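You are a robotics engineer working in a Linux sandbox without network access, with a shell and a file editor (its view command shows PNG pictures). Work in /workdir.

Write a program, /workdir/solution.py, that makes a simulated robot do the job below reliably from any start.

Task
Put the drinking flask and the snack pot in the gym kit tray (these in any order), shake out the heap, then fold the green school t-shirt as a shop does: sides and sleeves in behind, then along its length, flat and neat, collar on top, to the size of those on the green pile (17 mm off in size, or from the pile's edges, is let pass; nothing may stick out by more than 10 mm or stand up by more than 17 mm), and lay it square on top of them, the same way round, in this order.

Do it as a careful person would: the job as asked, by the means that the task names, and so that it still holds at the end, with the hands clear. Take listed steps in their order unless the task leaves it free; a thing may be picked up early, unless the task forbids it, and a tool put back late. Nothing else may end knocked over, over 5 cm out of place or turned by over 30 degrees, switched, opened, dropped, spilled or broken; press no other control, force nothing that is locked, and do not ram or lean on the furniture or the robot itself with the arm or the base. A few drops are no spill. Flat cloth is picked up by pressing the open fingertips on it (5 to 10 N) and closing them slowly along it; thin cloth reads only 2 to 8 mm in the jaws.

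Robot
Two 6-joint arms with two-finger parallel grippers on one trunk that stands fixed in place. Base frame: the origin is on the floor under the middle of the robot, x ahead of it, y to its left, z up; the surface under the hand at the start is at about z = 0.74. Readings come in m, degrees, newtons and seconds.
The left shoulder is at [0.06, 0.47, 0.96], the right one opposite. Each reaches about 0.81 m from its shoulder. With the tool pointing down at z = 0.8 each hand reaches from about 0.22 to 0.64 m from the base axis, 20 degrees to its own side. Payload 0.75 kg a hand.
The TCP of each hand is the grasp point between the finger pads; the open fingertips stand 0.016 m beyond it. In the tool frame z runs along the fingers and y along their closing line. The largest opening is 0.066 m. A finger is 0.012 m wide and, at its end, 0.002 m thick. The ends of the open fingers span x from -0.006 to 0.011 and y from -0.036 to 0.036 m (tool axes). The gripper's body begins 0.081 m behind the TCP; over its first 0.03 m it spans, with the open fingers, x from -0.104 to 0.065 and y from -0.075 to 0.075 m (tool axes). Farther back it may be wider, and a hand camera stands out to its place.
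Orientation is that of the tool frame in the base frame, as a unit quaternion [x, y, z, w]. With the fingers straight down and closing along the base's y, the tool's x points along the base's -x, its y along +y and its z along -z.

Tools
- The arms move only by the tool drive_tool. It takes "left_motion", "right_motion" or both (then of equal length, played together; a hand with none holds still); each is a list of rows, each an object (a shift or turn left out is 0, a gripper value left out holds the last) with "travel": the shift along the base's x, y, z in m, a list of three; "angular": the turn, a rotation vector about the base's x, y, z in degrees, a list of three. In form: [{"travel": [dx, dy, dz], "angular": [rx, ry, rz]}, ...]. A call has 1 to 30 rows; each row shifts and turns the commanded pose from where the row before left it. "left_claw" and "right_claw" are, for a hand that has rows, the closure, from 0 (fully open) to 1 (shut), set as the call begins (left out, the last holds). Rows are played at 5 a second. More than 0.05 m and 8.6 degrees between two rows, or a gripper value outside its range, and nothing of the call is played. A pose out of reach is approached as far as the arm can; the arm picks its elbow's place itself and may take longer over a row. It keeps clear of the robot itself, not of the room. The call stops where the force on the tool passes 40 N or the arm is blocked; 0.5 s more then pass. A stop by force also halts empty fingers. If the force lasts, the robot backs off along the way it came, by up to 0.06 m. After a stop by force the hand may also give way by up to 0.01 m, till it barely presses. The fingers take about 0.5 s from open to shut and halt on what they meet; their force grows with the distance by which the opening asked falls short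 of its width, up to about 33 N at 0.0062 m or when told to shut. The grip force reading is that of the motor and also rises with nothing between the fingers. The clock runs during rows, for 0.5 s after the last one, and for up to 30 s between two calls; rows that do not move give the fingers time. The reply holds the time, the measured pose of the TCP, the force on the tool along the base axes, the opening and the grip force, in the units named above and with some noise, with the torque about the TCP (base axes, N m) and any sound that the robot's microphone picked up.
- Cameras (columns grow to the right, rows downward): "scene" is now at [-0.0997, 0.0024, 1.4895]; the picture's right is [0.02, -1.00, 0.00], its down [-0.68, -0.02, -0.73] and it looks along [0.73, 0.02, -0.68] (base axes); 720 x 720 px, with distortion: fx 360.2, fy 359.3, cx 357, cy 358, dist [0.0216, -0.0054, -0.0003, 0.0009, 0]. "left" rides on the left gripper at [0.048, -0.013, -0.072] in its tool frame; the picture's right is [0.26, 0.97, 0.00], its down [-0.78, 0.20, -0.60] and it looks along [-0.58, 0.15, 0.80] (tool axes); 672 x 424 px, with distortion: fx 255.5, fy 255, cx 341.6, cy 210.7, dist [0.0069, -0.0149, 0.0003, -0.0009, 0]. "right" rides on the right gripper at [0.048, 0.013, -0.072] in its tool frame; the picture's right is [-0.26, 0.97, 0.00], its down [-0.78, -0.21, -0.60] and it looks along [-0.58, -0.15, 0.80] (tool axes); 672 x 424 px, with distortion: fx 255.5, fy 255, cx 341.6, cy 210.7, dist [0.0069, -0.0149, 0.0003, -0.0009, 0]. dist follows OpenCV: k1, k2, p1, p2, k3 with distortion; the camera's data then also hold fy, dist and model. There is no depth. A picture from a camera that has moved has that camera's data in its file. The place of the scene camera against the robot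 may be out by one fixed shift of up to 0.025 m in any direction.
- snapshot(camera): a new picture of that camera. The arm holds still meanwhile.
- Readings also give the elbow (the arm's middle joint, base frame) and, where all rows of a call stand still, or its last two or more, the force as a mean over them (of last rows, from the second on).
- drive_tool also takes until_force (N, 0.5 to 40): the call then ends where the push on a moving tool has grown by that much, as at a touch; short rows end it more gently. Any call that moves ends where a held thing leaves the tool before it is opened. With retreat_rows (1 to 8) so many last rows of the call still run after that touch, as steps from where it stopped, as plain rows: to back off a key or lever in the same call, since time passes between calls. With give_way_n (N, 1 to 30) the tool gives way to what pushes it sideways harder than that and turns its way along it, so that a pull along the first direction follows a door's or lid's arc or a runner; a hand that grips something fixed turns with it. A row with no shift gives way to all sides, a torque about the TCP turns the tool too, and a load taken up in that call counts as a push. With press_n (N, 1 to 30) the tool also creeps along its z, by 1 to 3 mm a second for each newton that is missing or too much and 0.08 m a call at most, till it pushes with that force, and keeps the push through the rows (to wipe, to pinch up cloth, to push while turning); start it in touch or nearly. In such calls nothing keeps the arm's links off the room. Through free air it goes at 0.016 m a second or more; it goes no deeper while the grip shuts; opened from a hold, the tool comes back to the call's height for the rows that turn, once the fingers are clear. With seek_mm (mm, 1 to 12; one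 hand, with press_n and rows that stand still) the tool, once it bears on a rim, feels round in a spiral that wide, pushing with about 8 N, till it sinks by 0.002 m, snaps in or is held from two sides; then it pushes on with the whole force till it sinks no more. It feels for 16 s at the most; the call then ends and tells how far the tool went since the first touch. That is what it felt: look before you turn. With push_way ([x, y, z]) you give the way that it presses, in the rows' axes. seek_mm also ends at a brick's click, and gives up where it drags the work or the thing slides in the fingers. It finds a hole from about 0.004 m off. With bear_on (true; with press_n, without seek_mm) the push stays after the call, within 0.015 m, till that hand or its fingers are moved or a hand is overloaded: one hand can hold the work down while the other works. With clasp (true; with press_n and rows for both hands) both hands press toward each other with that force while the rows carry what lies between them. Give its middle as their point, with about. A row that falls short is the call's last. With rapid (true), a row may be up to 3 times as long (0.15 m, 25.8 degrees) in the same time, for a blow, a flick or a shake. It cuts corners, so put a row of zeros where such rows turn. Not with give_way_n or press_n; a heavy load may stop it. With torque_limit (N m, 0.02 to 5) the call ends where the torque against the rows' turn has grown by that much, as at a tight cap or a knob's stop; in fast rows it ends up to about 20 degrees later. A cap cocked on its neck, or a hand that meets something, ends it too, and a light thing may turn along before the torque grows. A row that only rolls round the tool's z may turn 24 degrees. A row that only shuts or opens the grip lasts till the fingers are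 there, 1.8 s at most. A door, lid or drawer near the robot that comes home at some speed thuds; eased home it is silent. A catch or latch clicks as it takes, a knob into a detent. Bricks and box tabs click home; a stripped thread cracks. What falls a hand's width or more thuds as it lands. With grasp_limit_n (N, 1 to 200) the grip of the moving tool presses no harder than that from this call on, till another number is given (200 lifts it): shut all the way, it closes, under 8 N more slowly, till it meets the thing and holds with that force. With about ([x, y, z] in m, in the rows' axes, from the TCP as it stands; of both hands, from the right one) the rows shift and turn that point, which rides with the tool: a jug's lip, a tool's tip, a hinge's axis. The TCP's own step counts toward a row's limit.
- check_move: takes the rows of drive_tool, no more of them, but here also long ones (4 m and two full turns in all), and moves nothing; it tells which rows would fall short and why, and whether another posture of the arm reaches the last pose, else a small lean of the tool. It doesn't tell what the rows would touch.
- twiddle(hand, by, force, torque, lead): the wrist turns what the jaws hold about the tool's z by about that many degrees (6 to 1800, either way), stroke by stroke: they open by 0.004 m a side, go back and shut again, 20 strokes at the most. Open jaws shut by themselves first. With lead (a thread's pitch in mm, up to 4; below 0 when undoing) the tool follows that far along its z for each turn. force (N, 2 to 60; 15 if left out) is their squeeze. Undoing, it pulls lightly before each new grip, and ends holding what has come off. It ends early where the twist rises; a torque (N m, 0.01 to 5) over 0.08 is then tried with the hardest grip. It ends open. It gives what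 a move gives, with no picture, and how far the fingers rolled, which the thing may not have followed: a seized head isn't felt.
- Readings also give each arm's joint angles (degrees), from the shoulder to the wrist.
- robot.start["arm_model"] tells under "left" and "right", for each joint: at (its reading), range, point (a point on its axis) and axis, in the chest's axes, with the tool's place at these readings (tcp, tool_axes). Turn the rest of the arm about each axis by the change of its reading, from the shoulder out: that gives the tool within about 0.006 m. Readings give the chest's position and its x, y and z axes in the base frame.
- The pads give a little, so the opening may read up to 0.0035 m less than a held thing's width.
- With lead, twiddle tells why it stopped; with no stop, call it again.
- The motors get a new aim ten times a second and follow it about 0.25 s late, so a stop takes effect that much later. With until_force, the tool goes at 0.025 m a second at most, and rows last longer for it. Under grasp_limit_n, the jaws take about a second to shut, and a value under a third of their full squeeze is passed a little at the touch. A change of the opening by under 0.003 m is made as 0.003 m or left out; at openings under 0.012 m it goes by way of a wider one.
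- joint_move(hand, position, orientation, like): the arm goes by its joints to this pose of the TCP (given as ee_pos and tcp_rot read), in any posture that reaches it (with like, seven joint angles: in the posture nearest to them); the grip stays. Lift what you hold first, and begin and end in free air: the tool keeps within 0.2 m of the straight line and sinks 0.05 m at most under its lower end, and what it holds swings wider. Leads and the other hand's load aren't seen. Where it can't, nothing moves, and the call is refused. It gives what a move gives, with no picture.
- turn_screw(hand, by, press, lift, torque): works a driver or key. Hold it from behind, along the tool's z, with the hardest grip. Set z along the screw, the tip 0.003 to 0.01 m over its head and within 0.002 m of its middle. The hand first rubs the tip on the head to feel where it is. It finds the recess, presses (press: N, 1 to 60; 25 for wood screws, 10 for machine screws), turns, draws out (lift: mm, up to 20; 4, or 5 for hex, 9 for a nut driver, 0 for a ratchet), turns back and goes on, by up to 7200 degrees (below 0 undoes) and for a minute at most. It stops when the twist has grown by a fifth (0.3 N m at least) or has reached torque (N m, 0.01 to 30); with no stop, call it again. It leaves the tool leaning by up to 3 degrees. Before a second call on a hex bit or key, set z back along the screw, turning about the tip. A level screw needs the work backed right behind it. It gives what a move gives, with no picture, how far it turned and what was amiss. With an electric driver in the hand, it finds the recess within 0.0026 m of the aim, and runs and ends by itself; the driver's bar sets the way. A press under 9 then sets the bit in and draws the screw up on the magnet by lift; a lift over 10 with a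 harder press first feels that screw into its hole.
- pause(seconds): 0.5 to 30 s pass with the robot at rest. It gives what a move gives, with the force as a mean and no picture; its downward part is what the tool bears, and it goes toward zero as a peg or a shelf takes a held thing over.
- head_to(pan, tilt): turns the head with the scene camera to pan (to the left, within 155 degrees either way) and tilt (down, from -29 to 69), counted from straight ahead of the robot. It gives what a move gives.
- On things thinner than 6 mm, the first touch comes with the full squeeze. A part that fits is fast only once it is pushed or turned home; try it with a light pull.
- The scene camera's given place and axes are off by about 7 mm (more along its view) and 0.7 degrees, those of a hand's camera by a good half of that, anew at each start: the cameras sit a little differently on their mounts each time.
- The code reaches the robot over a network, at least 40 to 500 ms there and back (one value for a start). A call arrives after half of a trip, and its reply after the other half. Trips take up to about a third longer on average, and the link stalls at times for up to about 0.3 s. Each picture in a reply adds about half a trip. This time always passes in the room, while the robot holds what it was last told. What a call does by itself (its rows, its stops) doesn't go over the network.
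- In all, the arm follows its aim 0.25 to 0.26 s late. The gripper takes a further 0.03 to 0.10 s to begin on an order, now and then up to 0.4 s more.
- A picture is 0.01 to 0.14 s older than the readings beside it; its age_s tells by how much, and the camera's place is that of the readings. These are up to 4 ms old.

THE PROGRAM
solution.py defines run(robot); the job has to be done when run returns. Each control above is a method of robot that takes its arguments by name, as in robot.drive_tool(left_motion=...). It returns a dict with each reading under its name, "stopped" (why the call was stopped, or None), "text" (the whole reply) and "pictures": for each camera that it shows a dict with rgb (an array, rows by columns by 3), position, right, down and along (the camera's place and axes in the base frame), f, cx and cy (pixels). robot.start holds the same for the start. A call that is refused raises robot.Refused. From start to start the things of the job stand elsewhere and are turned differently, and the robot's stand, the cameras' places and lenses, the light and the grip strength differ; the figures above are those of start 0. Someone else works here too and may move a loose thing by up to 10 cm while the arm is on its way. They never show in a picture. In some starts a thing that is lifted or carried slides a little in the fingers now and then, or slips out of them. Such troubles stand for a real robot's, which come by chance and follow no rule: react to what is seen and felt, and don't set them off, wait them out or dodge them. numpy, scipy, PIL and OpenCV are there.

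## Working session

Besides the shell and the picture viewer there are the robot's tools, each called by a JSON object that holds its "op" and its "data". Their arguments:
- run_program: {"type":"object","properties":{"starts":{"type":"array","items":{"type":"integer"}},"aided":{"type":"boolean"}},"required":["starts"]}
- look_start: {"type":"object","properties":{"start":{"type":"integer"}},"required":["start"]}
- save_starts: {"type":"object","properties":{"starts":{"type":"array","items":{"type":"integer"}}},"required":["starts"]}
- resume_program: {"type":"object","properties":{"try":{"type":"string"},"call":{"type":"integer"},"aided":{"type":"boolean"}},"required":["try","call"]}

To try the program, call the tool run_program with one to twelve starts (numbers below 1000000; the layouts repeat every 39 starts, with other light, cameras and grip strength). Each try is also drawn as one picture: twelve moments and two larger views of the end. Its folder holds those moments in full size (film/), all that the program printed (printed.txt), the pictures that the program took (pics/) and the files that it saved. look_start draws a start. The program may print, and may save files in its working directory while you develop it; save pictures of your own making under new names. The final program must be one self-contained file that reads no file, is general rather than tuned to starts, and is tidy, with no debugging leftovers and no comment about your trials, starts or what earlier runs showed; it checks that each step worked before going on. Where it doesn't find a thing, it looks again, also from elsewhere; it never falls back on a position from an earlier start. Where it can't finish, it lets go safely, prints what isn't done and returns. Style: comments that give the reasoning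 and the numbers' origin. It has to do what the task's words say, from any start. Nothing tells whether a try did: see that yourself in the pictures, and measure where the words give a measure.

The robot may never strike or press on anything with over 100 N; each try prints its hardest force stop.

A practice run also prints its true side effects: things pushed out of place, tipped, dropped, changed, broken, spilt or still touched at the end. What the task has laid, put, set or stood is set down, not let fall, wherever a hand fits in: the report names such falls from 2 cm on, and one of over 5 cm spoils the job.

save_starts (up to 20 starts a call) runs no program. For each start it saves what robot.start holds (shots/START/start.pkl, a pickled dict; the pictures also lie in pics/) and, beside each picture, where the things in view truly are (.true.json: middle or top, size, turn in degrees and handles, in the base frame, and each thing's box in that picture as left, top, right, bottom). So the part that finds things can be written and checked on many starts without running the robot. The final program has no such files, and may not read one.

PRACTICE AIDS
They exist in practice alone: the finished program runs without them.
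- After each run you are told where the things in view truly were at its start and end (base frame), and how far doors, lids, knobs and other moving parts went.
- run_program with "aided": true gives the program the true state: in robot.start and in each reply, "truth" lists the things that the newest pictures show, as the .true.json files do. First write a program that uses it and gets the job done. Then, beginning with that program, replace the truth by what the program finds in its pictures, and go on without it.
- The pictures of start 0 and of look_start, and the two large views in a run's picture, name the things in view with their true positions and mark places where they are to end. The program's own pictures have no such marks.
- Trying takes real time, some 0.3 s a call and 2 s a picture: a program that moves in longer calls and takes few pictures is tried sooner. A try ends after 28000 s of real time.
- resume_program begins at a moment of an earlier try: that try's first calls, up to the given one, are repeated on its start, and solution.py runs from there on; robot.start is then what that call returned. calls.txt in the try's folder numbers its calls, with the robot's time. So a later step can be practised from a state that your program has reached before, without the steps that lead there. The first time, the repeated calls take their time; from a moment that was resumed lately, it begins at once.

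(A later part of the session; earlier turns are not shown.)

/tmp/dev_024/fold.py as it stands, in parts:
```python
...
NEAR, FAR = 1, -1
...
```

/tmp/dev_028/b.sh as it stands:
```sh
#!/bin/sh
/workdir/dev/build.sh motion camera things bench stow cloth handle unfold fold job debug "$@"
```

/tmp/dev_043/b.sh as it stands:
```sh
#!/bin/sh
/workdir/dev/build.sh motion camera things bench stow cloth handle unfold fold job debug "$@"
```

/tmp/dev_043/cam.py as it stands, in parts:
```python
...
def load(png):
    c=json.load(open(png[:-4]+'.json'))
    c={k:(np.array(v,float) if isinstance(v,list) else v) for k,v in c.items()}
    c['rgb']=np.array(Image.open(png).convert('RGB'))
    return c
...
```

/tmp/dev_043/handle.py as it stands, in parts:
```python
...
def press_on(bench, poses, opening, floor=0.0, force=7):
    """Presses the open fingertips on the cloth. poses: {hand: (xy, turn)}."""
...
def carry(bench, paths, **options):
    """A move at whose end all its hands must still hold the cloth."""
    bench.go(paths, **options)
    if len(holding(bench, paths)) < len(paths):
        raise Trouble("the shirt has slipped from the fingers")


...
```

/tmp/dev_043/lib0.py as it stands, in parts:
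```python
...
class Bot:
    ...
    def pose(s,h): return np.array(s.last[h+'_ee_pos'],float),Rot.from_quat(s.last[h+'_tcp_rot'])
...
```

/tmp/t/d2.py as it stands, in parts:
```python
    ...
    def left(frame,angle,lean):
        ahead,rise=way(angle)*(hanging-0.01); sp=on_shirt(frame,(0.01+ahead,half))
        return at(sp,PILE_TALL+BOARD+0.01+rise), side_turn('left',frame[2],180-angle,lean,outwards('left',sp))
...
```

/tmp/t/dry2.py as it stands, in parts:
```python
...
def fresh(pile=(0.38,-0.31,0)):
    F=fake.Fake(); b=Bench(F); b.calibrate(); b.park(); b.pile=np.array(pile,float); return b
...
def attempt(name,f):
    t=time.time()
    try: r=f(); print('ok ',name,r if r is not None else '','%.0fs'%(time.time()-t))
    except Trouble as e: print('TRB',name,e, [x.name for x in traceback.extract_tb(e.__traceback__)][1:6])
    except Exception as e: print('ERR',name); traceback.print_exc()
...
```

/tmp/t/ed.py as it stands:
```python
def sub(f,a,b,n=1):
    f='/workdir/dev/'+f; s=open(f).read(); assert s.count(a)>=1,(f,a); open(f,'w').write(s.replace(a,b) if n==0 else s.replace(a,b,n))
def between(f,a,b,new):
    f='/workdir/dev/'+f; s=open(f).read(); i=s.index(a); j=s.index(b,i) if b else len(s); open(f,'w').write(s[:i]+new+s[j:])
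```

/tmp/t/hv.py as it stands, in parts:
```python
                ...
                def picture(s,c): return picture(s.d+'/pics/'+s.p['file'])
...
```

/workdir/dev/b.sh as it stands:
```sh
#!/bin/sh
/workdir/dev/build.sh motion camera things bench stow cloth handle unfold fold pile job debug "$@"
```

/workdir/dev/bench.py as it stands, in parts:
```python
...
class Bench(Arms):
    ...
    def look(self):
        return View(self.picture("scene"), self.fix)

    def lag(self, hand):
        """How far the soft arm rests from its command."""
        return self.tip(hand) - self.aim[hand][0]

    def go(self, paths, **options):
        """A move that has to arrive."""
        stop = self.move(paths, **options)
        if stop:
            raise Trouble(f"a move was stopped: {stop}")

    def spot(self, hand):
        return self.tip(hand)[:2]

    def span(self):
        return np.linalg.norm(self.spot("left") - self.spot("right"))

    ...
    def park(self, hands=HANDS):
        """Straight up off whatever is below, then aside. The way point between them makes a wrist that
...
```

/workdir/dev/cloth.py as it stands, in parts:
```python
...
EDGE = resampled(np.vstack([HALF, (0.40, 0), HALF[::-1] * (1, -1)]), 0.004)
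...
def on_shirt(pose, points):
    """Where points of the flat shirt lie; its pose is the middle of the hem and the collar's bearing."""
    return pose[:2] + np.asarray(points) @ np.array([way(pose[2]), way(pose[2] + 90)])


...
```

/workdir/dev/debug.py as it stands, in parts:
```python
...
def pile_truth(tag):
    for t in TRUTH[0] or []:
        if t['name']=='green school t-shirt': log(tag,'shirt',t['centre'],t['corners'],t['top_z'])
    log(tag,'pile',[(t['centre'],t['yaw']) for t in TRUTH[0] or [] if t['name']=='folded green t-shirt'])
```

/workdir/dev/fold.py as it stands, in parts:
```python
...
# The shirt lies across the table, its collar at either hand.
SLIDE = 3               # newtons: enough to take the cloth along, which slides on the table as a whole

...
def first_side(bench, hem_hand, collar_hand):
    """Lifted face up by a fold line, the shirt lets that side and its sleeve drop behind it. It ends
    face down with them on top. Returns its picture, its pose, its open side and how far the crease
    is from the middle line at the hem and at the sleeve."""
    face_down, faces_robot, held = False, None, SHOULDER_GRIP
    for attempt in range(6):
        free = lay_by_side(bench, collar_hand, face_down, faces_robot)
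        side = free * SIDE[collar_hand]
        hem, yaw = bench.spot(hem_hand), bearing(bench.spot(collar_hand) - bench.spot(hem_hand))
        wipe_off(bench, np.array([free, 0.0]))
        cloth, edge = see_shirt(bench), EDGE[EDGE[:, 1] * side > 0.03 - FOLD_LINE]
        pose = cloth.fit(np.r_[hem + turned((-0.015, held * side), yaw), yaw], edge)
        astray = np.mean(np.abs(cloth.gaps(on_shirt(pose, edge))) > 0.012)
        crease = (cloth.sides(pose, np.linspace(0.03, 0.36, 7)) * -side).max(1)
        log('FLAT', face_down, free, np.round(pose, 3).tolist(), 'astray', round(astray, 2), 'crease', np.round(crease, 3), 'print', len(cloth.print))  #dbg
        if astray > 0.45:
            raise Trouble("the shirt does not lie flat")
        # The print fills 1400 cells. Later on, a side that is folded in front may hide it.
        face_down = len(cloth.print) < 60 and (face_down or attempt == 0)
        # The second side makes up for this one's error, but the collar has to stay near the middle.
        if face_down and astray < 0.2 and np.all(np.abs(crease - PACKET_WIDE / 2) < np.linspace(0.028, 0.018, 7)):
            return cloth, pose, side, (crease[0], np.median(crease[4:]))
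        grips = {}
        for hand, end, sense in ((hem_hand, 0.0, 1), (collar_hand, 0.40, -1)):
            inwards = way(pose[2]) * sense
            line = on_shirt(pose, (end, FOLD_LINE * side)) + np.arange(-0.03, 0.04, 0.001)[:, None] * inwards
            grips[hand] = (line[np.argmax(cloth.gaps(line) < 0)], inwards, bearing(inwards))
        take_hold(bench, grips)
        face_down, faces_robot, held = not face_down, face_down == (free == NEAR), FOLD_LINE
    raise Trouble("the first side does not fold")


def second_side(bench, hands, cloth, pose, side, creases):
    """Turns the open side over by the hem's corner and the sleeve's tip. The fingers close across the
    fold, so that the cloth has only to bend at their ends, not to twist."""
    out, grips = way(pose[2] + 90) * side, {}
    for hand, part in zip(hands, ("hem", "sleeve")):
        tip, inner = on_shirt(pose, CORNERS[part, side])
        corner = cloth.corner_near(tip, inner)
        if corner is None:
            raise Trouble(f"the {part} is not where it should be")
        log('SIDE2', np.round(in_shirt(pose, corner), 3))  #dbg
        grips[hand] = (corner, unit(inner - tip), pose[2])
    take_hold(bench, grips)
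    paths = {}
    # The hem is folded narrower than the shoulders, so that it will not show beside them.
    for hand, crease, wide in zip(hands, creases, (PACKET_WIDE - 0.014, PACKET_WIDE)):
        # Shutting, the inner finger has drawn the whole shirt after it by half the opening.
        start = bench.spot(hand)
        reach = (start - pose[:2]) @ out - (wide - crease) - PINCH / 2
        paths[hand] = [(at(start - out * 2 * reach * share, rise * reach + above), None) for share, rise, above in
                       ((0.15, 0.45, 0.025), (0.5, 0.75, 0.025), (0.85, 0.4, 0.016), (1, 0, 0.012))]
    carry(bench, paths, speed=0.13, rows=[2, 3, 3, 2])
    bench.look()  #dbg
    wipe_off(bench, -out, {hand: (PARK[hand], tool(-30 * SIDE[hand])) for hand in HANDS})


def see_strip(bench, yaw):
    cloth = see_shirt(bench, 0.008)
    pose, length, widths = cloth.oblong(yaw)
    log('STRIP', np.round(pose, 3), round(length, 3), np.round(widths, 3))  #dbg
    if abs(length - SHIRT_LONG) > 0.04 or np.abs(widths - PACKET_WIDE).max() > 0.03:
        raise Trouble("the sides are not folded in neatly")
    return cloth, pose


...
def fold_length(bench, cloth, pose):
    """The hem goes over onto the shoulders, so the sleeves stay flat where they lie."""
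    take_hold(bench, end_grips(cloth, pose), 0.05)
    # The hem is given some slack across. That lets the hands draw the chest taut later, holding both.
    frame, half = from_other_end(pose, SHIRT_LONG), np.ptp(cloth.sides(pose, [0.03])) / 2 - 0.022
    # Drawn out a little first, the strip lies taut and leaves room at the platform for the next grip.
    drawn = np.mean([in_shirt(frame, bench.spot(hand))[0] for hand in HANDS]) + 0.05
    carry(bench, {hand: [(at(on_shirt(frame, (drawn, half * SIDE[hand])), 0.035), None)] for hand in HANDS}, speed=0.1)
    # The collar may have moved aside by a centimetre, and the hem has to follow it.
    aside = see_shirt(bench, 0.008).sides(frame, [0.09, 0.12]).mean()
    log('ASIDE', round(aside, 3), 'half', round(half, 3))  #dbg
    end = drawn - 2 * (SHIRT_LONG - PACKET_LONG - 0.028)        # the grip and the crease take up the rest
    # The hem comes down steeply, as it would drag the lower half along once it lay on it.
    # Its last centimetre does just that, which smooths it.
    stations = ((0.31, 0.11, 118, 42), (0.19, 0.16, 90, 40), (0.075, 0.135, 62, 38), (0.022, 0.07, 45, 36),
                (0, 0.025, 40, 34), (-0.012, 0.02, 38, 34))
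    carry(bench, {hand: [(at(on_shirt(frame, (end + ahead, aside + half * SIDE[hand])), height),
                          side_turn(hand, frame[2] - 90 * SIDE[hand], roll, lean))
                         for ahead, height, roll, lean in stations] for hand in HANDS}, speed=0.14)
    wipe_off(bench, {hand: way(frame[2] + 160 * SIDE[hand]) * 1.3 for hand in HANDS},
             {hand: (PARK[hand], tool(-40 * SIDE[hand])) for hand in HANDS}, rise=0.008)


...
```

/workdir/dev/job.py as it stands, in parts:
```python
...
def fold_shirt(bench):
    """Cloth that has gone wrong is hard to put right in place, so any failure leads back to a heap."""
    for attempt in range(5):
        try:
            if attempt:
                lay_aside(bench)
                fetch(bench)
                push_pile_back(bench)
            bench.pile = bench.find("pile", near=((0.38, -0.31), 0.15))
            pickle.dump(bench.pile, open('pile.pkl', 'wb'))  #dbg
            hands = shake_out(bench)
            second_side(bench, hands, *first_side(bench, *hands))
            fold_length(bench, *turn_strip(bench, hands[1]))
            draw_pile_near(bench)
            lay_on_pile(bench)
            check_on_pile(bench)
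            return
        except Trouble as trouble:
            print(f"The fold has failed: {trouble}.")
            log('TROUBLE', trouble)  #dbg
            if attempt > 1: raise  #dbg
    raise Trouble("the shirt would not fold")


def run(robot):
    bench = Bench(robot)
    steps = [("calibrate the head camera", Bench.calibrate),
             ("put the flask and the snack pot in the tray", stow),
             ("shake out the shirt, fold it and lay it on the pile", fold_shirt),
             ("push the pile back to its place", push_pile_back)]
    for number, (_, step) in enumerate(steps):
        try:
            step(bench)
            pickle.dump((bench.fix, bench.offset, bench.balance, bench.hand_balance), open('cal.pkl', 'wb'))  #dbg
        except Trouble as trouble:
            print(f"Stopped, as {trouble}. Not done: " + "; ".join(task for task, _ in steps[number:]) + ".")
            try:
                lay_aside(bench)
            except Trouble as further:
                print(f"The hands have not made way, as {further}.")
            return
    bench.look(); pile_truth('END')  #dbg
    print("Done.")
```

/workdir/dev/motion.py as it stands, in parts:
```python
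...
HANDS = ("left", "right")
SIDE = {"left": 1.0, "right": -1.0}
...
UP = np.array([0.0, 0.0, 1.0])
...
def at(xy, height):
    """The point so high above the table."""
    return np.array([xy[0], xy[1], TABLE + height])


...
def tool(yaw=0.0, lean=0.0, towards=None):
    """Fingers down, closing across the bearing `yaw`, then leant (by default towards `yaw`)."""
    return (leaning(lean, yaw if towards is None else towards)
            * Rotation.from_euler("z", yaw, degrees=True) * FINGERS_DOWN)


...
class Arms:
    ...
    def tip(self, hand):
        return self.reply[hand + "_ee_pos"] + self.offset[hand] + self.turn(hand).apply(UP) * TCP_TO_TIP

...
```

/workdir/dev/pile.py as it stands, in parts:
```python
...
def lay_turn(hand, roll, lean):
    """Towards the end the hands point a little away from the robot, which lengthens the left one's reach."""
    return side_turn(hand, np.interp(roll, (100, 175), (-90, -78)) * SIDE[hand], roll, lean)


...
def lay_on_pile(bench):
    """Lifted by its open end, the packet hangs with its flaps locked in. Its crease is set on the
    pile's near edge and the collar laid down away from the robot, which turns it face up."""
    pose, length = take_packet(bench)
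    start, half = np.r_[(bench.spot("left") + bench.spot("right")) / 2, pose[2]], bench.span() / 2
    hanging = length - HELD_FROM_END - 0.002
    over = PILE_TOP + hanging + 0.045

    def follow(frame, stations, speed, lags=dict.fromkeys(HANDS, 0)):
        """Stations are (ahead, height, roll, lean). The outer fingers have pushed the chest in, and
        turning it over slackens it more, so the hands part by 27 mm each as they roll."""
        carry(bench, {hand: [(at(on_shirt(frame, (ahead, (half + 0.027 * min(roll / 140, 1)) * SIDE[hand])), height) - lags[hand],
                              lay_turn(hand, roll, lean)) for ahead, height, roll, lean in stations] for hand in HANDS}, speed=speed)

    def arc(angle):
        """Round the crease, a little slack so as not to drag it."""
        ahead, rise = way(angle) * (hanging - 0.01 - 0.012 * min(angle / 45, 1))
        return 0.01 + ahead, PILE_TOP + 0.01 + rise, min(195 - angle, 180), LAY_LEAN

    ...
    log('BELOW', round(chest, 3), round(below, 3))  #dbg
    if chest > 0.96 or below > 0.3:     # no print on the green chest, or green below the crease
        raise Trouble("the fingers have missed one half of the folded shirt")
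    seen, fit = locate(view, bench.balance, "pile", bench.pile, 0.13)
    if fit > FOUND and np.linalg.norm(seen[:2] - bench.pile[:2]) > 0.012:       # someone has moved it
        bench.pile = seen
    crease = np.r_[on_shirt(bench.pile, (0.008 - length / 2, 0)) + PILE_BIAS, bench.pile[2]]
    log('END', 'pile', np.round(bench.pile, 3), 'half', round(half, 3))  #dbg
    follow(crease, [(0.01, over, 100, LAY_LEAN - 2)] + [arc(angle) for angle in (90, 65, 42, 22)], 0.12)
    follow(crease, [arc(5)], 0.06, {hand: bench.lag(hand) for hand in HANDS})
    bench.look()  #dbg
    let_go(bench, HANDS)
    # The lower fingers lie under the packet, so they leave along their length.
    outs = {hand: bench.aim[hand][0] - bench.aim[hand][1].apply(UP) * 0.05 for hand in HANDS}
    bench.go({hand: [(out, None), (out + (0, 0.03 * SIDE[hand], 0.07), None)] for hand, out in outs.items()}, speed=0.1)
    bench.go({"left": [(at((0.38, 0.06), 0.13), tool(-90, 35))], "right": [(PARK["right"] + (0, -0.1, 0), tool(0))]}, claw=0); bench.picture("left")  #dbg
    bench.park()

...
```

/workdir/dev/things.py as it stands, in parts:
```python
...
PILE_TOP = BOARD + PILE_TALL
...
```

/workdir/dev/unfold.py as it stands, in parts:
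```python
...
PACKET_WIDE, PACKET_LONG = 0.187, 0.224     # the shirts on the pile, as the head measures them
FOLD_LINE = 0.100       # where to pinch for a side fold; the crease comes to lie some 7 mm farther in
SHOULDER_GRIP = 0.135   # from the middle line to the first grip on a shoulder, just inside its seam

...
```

View /tmp/p1.png

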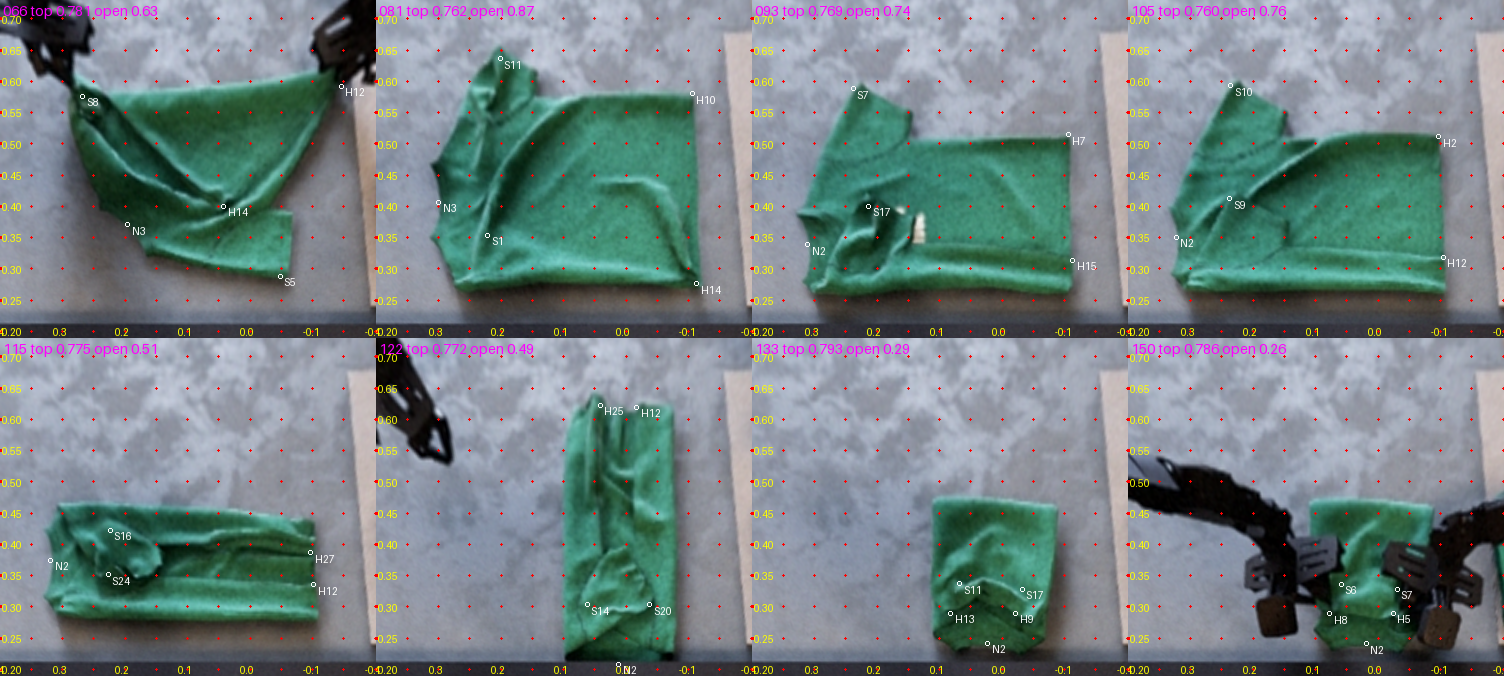

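View /tmp/p.png

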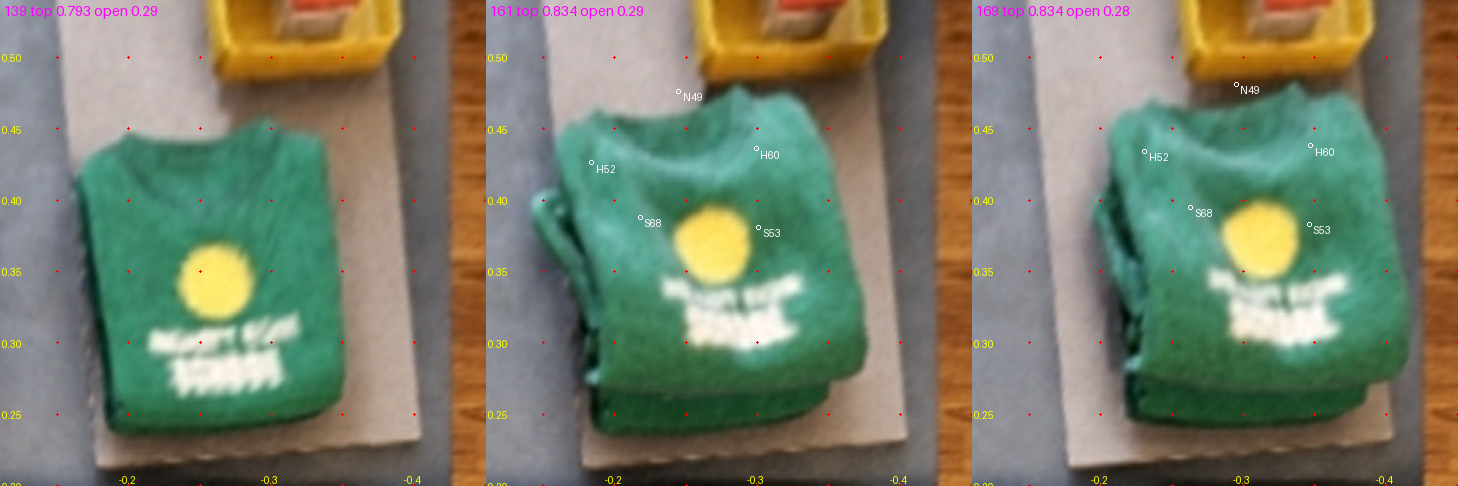

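```bash
cd /workdir; ls runs/044_start43/pics | tail -12; ls runs/044_start43/film; python3 - <<'E'
from PIL import Image
import glob
W=Image.new('RGB',(1344,424*2))
W.paste(Image.open('runs/044_start43/pics/159_left.png').rotate(180),(0,0))
f=sorted(glob.glob('runs/043_start46/pics/*left.png'))[-1]; W.paste(Image.open(f).rotate(180),(672,0))
for i,n in enumerate((150,152,155)): W.paste(Image.open(f'runs/044_start43/pics/{n}_scene.png').crop((290,300,570,565)).resize((448,424),Image.BICUBIC),(448*i,424))
W.save('/tmp/o.png')
E
sed -n '/^PACKET/,/^CHECK/p' runs/044_start43/log.txt | grep '^\[' | cut -c1-250
```

```text
155_scene.json
155_scene.png
159_left.json
159_left.png
161_scene.json
161_scene.png
162_scene.json
162_scene.png
168_scene.json
168_scene.png
169_scene.json
169_scene.png
00_0s.png
01_22s.png
02_41s.png
03_59s.png
04_89s.png
05_117s.png
06_146s.png
07_181s.png
08_215s.png
09_251s.png
10_264s.png
11_265s.png
[ 996|217.7] take_packet  L [0.317 0.204 0.891] e=[-3  4  1] l=11 F=[-5  5  1] w=15.6 R [ 0.314 -0.203  0.889] e=[-6 -3 -1] l=12 F=[-6 -5  1] w=65.8
[1001|220.7] press_on     L [0.305 0.094 0.783] e=[0 2 5] l=11 F=[ 0 -1  4] w=47.5 R [ 0.293 -0.053  0.779] e=[-2 -1  1] l=12 F=[0 1 4] w=47.8
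[1009|221.9] press_on     L [0.304 0.092 0.755] e=[0 3 4] l=11 F=[-1  1  4] w=47.5 R [ 0.293 -0.052  0.756] e=[-3 -1  1] l=12 F=[ 0 -1  4] w=47.8
[1028|223.6] press        L [0.304 0.091 0.745] e=[ 0  2 -6] l=11 F=[-2  2  5] w=47.8 R [ 0.293 -0.052  0.745] e=[ -3  -1 -10] l=12 F=[ 0 -1  7] w=48.0
[1040|224.4] take_packet  L [0.302 0.086 0.744] e=[-2  4  2] l=17 F=[ 0  1 10] w=33.4 R [ 0.293 -0.049  0.745] e=[-3 -4  4] l=18 F=[-2 -4 18] w=32.2
[1063|225.7] take_packet  L [0.301 0.078 0.745] e=[-2  1  1] l=22 F=[ 1 -3  1] w=18.0 R [ 0.294 -0.04   0.744] e=[-3  0  1] l=23 F=[2 3 4] w=18.0
[1086|227.0] take_packet  L [0.301 0.077 0.745] e=[-2  4 -1] l=22 F=[-2  4  2] w=7.7 R [ 0.295 -0.038  0.746] e=[-2 -2  0] l=23 F=[-2 -4  3] w=7.9
[1106|228.3] grip         L [0.301 0.077 0.745] e=[-2  4  0] l=22 F=[-3  4  4] w=7.7 R [ 0.295 -0.038  0.746] e=[-2 -2  1] l=23 F=[-1 -4  6] w=7.9
[1160|232.2] lay_on_pile  L [0.362 0.083 0.977] e=[-11  -8 -12] l=55 F=[ 0 -6 -5] w=7.2 R [ 0.352 -0.054  0.976] e=[-11   7 -14] l=55 F=[ 2  6 -5] w=7.2
[1243|238.7] lay_on_pile  L [ 0.377 -0.193  0.848] e=[-18  -6  -3] l=68 F=[-5  3  5] w=6.5 R [ 0.402 -0.343  0.853] e=[-12  11   2] l=69 F=[-6  7  4] w=7.0
[1263|240.3] lay_on_pile  L [ 0.4   -0.191  0.811] e=[-26 -13  -2] l=69 F=[-6  1  6] w=6.2 R [ 0.426 -0.346  0.811] e=[-13  18   3] l=69 F=[-7  8  5] w=6.7
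[1278|241.7] grip         L [ 0.426 -0.175  0.807] e=[ 1  3 -5] l=68 F=[-4  6  5] w=30.2 R [ 0.432 -0.362  0.81 ] e=[-7  2  3] l=69 F=[-4  0  4] w=29.8
[1288|243.7] lay_on_pile  L [ 0.414 -0.102  0.881] e=[ -3   1 -20] l=67 F=[  8 -10  -6] w=30.2 R [ 0.423 -0.435  0.89 ] e=[-6  5 -6] l=69 F=[ 1  1 -6] w=29.8
[1291|246.9] lay_on_pile  L [0.378 0.062 0.859] e=[ -2   2 -11] l=35 F=[ 9 -7 -4] w=66.0 R [ 0.329 -0.517  0.96 ] e=[-1  3  0] l=1 F=[ 9 -2 -1] w=65.8
[1296|250.5] park         L [0.327 0.397 0.957] e=[-3 -3 -3] l=1 F=[ 1  0 -4] w=66.0 R [ 0.323 -0.42   0.96 ] e=[-7  0  0] l=1 F=[-6 -3 -1] w=65.8
```

View /tmp/o.png

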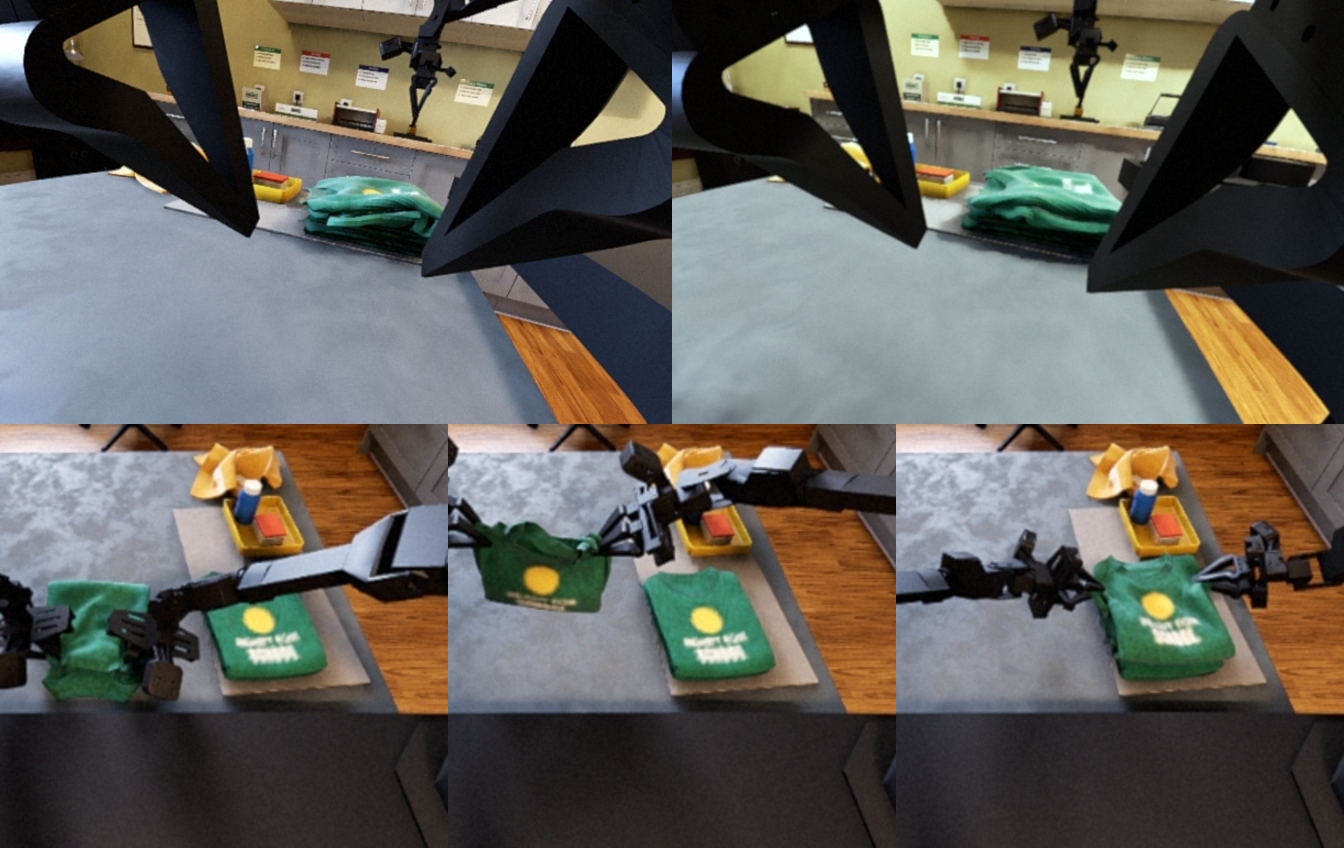

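```bash
cd /workdir; python3 - <<'E'
import pickle,glob
for d in ('runs/044_start43','runs/043_start46','runs/039_start46'):
    P=pickle.load(open(d+'/pics.pkl','rb'))
    for t in P[-1]['truth']:
        if 'shirt' in t['name']: print(t)
    print()
E
ls runs/044_start43; cat runs/044_start43/printed.txt
```

```text
{'name': 'green school t-shirt', 'centre': [0.365, -0.309, 0.802], 'corners': [[0.279, -0.223, 0.813], [0.285, -0.417, 0.798], [0.484, -0.379, 0.797], [0.465, -0.213, 0.798]], 'top_z': 0.834, 'own_corners': [[0.434, -0.231, 0.792], [0.438, -0.347, 0.8], [0.395, -0.263, 0.808], [0.383, -0.346, 0.793]], 'lies_open': 0.28, 'neck': [0.481, -0.295, 0.789]}
{'name': 'folded green t-shirt', 'centre': [0.377, -0.315, 0.777], 'size': [0.189, 0.229, 0.021], 'yaw': -88.0, 'tilt': 0, 'foot_top_z': [0.767, 0.788]}
{'name': 'folded green t-shirt', 'centre': [0.387, -0.313, 0.756], 'size': [0.189, 0.229, 0.021], 'yaw': -88.0, 'tilt': 0, 'foot_top_z': [0.744, 0.768]}

{'name': 'green school t-shirt', 'centre': [0.356, -0.251, 0.801], 'corners': [[0.252, -0.165, 0.793], [0.274, -0.353, 0.8], [0.475, -0.321, 0.804], [0.455, -0.155, 0.798]], 'top_z': 0.825, 'own_corners': [[0.439, -0.197, 0.789], [0.452, -0.312, 0.791], [0.373, -0.216, 0.802], [0.365, -0.291, 0.793]], 'lies_open': 0.29, 'neck': [0.465, -0.242, 0.789]}
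{'name': 'folded green t-shirt', 'centre': [0.374, -0.258, 0.777], 'size': [0.189, 0.229, 0.021], 'yaw': -87.0, 'tilt': 0, 'foot_top_z': [0.767, 0.788]}
{'name': 'folded green t-shirt', 'centre': [0.385, -0.259, 0.756], 'size': [0.189, 0.229, 0.021], 'yaw': -91.0, 'tilt': 0, 'foot_top_z': [0.744, 0.768]}

{'name': 'green school t-shirt', 'centre': [0.35, -0.231, 0.804], 'corners': [[0.256, -0.144, 0.797], [0.277, -0.332, 0.81], [0.466, -0.308, 0.795], [0.436, -0.126, 0.79]], 'top_z': 0.833, 'own_corners': [[0.447, -0.158, 0.795], [0.461, -0.274, 0.8], [0.349, -0.201, 0.796], [0.317, -0.248, 0.796]], 'lies_open': 0.27, 'neck': [0.441, -0.233, 0.799]}
{'name': 'folded green t-shirt', 'centre': [0.371, -0.239, 0.777], 'size': [0.189, 0.229, 0.021], 'yaw': -87.0, 'tilt': 0, 'foot_top_z': [0.767, 0.788]}
{'name': 'folded green t-shirt', 'centre': [0.383, -0.239, 0.756], 'size': [0.189, 0.229, 0.021], 'yaw': -90.0, 'tilt': 0, 'foot_top_z': [0.744, 0.768]}

cal.pkl
calls.txt
film
film.png
log.txt
pics
pics.pkl
pile.pkl
printed.txt
solution.py
states.pkl
Done.
```

```bash
cd /workdir; nproc; for d in runs/044_start43 runs/044_start17 runs/028_start43 runs/028_start46 runs/012_start*; do echo $d $(stat -c %y $d/solution.py $d/pics/00[0-3]_scene.png | cut -c12-19) $(stat -c %y $d/log.txt | cut -c12-19); done; cat /tmp/t/tv.py; for r in 39 40 41 43; do ls runs/0${r}_start46/pics/*scene.png | tail -1; done
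```

```text
2
runs/044_start43 01:30:52 00:00:00 00:00:00 01:53:51
runs/044_start17 01:30:52 00:00:00 00:00:00 01:34:57
runs/028_start43 21:39:07 00:00:00 00:00:00 22:01:16
runs/028_start46 21:39:08 00:00:00 00:00:00 22:08:46
runs/012_start39 16:41:46 00:00:00 00:00:00 17:12:29
runs/012_start40 16:41:39 00:00:00 17:11:21
runs/012_start42 16:41:38 00:00:00 00:00:00 17:12:36
runs/012_start43 16:41:44 00:00:00 00:00:00 17:13:38
runs/012_start58 16:41:39 00:00:00 00:00:00 17:13:24
runs/012_start74 16:41:34 00:00:00 00:00:00 17:11:04
"""tv.py RUN START n1,n2,.. [cols] [x0 x1 y0 y1 px h] : top views with truth marks"""
import sys; sys.path.insert(0,'/workdir/dev')
from off import *
ns=load('motion','camera')
d=rundir(sys.argv[1],sys.argv[2]); fix=cal(d)[0]; P=pickle.load(open(d+'/pics.pkl','rb'))
S=[p for p in P if 'scene' in p['file']]
a=[float(x) for x in sys.argv[5:]] or [.19,.72,-.3,.34,.0012,.005]
ims=[];L=[]
for n in sys.argv[3].split(','):
    p=S[int(n)] if n[0]=='-' else [p for p in S if int(p['file'][:3])==int(n)][0]
    v=ns['View'](picture(f"{d}/pics/{p['file']}"),fix)
    im,dr,to=plan(ns,v,x=a[:2],y=a[2:4],px=a[4],h=a[5])
    for t in p['truth'] or []:
        if t['name']=='green school t-shirt':
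            for k,c in enumerate(t['own_corners']+[t['neck']]):
                u,w=to(c); dr.ellipse((u-2,w-2,u+2,w+2),outline=(255,255,255)); dr.text((u+4,w),'HHSSN'[k]+'%d'%round((c[2]-.74)*1000),fill=(255,255,255))
            L.append('%s top %.3f open %.2f'%(p['file'][:3],t['top_z'],t['lies_open'])); break
    else: L.append(p['file'][:3])
    ims.append(im)
mont(ims,int(sys.argv[4]) if len(sys.argv)>4 else 2,'/tmp/p.png',L)
runs/039_start46/pics/174_scene.png
runs/040_start46/pics/173_scene.png
runs/041_start46/pics/169_scene.png
runs/043_start46/pics/167_scene.png
```

```bash
cd /workdir; for d in runs/012_start39 runs/012_start58 runs/044_start43 runs/028_start46 runs/028_start43; do echo $d; grep '^\[' $d/log.txt | cut -c1-26 | awk 'NR%12==0' | tr '\n' ' '; echo; done; ls -d runs/* | cut -d/ -f2 | cut -d_ -f1 | uniq -c | awk '$1>2' | tr '\n' ' '; for r in 39 40 41 43; do python3 /tmp/t/tv.py $r 46 -1 1 0.2 0.52 -0.42 -0.1 0.00085 0.066; cp /tmp/p.png /tmp/p$r.png; done; python3 -c "
from PIL import Image
I=[Image.open(f'/tmp/p{r}.png') for r in (39,40,41,43)]; W=Image.new('RGB',(sum(i.width for i in I),I[0].height))
for k,i in enumerate(I): W.paste(i,(k*i.width,0))
W.save('/tmp/p.png')"
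```

```text
runs/012_start39
[  91| 26.7] stow          [ 200| 49.5] pinch         [1103| 80.1] lay_by_ends   [1572|110.7] park          
runs/012_start58
[ 109| 30.2] stow          [ 220| 54.3] pinch         [1232| 91.3] lay_by_ends   [1637|124.9] park          
runs/044_start43
[  64| 27.9] press         [ 114| 48.3] grip          [ 294| 78.4] press         [ 447|105.6] spread        [ 566|134.4] press_on      [ 691|159.3] grip          [ 828|189.0] grip          [1028|223.6] press         [1308|255.0] push_pile     
runs/028_start46
[  60| 27.4] press         [ 105| 47.1] grip          [ 467| 76.1] pinch         [ 953|107.0] spread        [1096|132.7] pinch         [1237|158.9] second_side   [1450|186.4] fold_length   [1722|213.6] grip          
runs/028_start43
[  62| 28.1] press         [ 104| 48.3] press         [ 423| 79.1] pinch         [ 851|108.4] hang          [1068|138.9] grip          [1246|169.8] hang          
      3 004      12 005       6 006      12 007       8 008       6 012 
```

View /tmp/p.png

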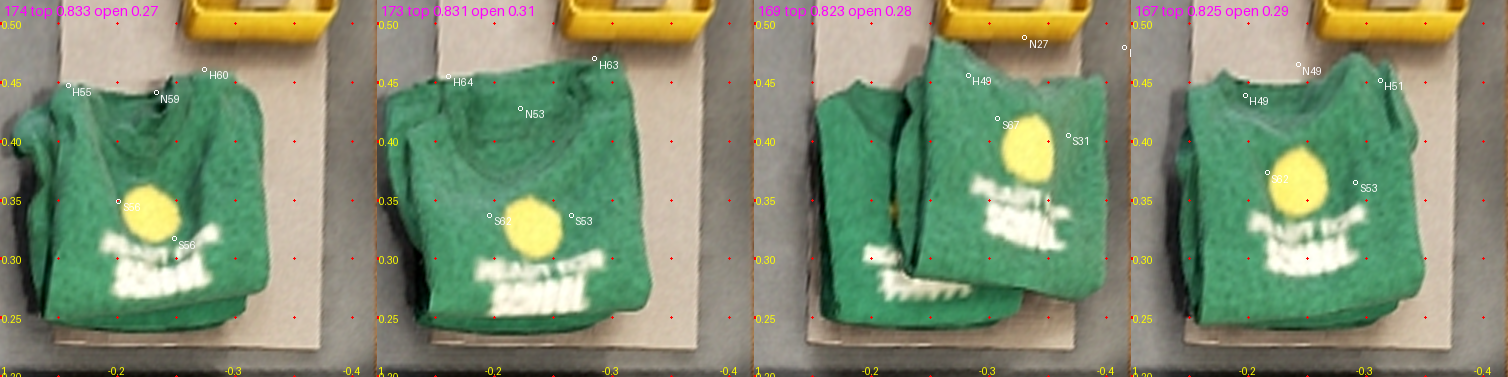

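```bash
cd /workdir/dev; cat > /tmp/t/e.py <<'E'
exec(open('/tmp/t/ed.py').read())
between('unfold.py','FOLD_LINE = ','SHOULDER_GRIP = ','''HEM_WIDE = 0.157        # turned over, the hem spreads by some 25 mm, and it must not show beside the chest
FOLD_LINE = (0.077, 0.102)      # from the middle line to the pinches for a side fold, at hem and shoulder
''')
sub('fold.py','face_down, faces_robot, held = False, None, SHOULDER_GRIP','face_down, faces_robot, held = False, None, SHOULDER_GRIP')
sub('fold.py','EDGE[EDGE[:, 1] * side > 0.03 - FOLD_LINE]','EDGE[EDGE[:, 1] * side > -0.06]')
sub('fold.py','''        if face_down and astray < 0.2 and np.all(np.abs(crease - PACKET_WIDE / 2) < np.linspace(0.028, 0.018, 7)):''','''        if face_down and astray < 0.2 and np.all(np.abs(crease - TAPER / 2) < np.linspace(0.028, 0.018, 7)):''')
sub('fold.py','''        for hand, end, sense in ((hem_hand, 0.0, 1), (collar_hand, 0.40, -1)):''','''        for hand, end, aside, sense in zip((hem_hand, collar_hand), (0.0, 0.40), FOLD_LINE, (1, -1)):''')
sub('fold.py','(end, FOLD_LINE * side)','(end, aside * side)')
sub('fold.py','face_down == (free == NEAR), FOLD_LINE\n','face_down == (free == NEAR), FOLD_LINE[0]\n')
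sub('fold.py','''    # The hem is folded narrower than the shoulders, so that it will not show beside them.
    for hand, crease, wide in zip(hands, creases, (PACKET_WIDE - 0.014, PACKET_WIDE)):''','''    for hand, crease, wide in zip(hands, creases, (HEM_WIDE, PACKET_WIDE + 0.002)):''')
sub('fold.py','np.abs(widths - PACKET_WIDE).max() > 0.03:','np.abs(widths - TAPER).max() > 0.03:')
sub('fold.py','''SLIDE = 3 ''','''TAPER = np.linspace(HEM_WIDE, PACKET_WIDE, 7)       # the widths wanted, from hem to collar
SLIDE = 3 ''')
sub('fold.py','/ 2 - 0.022\n','/ 2 - 0.018\n')
between('pile.py','    def follow(frame','    def arc(','''    def follow(frame, stations, speed, lags=dict.fromkeys(HANDS, 0)):
        """Stations are (ahead, height, roll, lean)."""
        carry(bench, {hand: [(at(on_shirt(frame, (ahead, (half - 0.022 * max(1 - roll / 95, 0)) * SIDE[hand])), height) - lags[hand],
                              lay_turn(hand, roll, lean)) for ahead, height, roll, lean in stations] for hand in HANDS}, speed=speed)

''')
sub('pile.py','''    start, half = np.r_[(bench.spot("left") + bench.spot("right")) / 2, pose[2]], bench.span() / 2
''','''    # The grips have pushed the chest in, so the hands part by 22 mm each as they lift it.
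    start, half = np.r_[(bench.spot("left") + bench.spot("right")) / 2, pose[2]], bench.span() / 2 + 0.022
''')
sub('pile.py','''    follow(crease, [(0.01, over, 100''','''    half = bench.span() / 2     # left taut, it would spring towards the hand that lets go last
    follow(crease, [(0.01, over, 100''')
sub('pile.py','''    follow(crease, [arc(5)], 0.06, {hand: bench.lag(hand) for hand in HANDS})''','''    aside = np.mean([bench.lag(hand)[1] for hand in HANDS])
    follow(crease, [arc(5)], 0.06, {hand: bench.lag(hand) * (1, 0, 1) + (0, aside, 0) for hand in HANDS})''')
sub('job.py',"bench.look(); pile_truth('END')  #dbg","inspect(bench)  #dbg")
sub('job.py',"pickle.dump((bench.fix, bench.offset, bench.balance, bench.hand_balance), open","pickle.dump((bench.fix, bench.offset, bench.balance, bench.hand_balance, bench.mount), open")
E
python3 /tmp/t/e.py; cat >> debug.py <<'E'
def overhead(b,tag):
    for dx in (0.0,0.06):
        b.go({'right':[(at(b.pile[:2]+(dx-0.035,-0.013),0.27),tool(0,-22)),(None,None),(None,None)]},claw=0); b.picture('right')
    b.park(['right']); b.look(); pile_truth(tag)
def inspect(b):
    overhead(b,'END')
    if PAT:
        for ahead,aside in ((0.0,0.0),(-0.07,0.055),(-0.07,-0.055)):
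            press_on(b,{'right':(on_shirt(b.pile,(ahead,aside)),tool(0,0))},0.066,PILE_TOP+0.03,6)
            b.go({'right':[(b.tip('right')+UP*0.06,None)]},speed=0.1)
        b.park(['right']); b.look(); pile_truth('PATTED')
PAT=1
E
sed -i 's/b.fix,b.offset,b.balance,b.hand_balance=pickle.load(open(d+.\/cal.pkl.,.rb.))\[:4\]/b.fix,b.offset,b.balance,b.hand_balance,b.mount=(pickle.load(open(d+"\/cal.pkl","rb"))+(0,))[:5]/' debug.py; grep -n "b.mount" debug.py; cd ..; dev/b.sh m1; python3 /tmp/t/dry2.py | cut -c1-100 | head -5; python3 /tmp/t/replay.py 44 43 045 2>&1 | tail -22; cat > /tmp/t/dry4.py <<'E'
exec(open('/tmp/t/dry2.py').read().split("if __name__")[0])
os.chdir('/tmp/t')
for p in [(0.38,-0.31,0),(0.36,-0.28,6),(0.39,-0.335,-5)]: attempt(p,lambda:inspect(fresh(p)))
E
python3 /tmp/t/dry4.py
```

```text
53:    b.fix,b.offset,b.balance,b.hand_balance,b.mount=(pickle.load(open(d+"/cal.pkl","rb"))+(0,))[:5]
ok  (0.38, -0.31, 0) drawn 0.056 left 0.000  t=64 0s
ok  (0.392, -0.332, 6) drawn 0.076 left 0.000  t=65 0s
ok  (0.392, -0.332, -5) drawn 0.098 left 0.000  t=65 0s
ok  (0.367, -0.295, 6) drawn 0.020 left 0.020  t=50 0s
ok  (0.367, -0.332, -5) drawn 0.078 left 0.000  t=65 0s
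strip [[0.429, 0.021], [0.671, 0.443]] [0.461 0.03 ]
   PIC 066_scene.png
found 0.0028 [ 6.9200e-01 -4.8000e-02  1.4327e+02] [[0.275, -0.21], [0.018, 0.13]]
clear 13
NEXT left shoulder [0.305 0.072]
   PIC 076_scene.png
print cells 0
   PIC 081_scene.png
FLAT False -1 [0.427, -0.115, 93.528] astray 0.08 crease [0.153 0.147 0.143 0.139 0.133 0.137 0.14 ] print 0
   PIC 093_scene.png
FLAT False -1 [0.359, -0.099, 92.69] astray 0.11 crease [0.096 0.09  0.08  0.079 0.081 0.085 0.085] print 179
   PIC 105_scene.png
FLAT True -1 [0.362, -0.092, 92.118] astray 0.12 crease [0.098 0.092 0.09  0.088 0.088 0.086 0.086] print 0
SIDE2 [-0.005 -0.147]
SIDE2 [ 0.311 -0.247]
   PIC 112_scene.png
   PIC 115_scene.png
STRIP [ 0.358 -0.103 87.475] 0.426 [0.164 0.17  0.178 0.183 0.184 0.183 0.182]
   PIC 122_scene.png
STRIP [6.19e-01 1.10e-02 1.80e+02] 0.407 [0.17  0.174 0.18  0.182 0.182 0.18  0.18 ]
   PIC 128_scene.png
ASIDE 0.009 half 0.066
ok  (0.38, -0.31, 0)  0s
ok  (0.36, -0.28, 6)  0s
ok  (0.39, -0.335, -5)  0s
```

```bash
cd /workdir/dev; sed -i "s/if attempt > 1: raise  #dbg/if bench.reply['clock'] > 150: raise  #dbg/" job.py; cd ..; dev/b.sh m1
```

```text
(no output)
```

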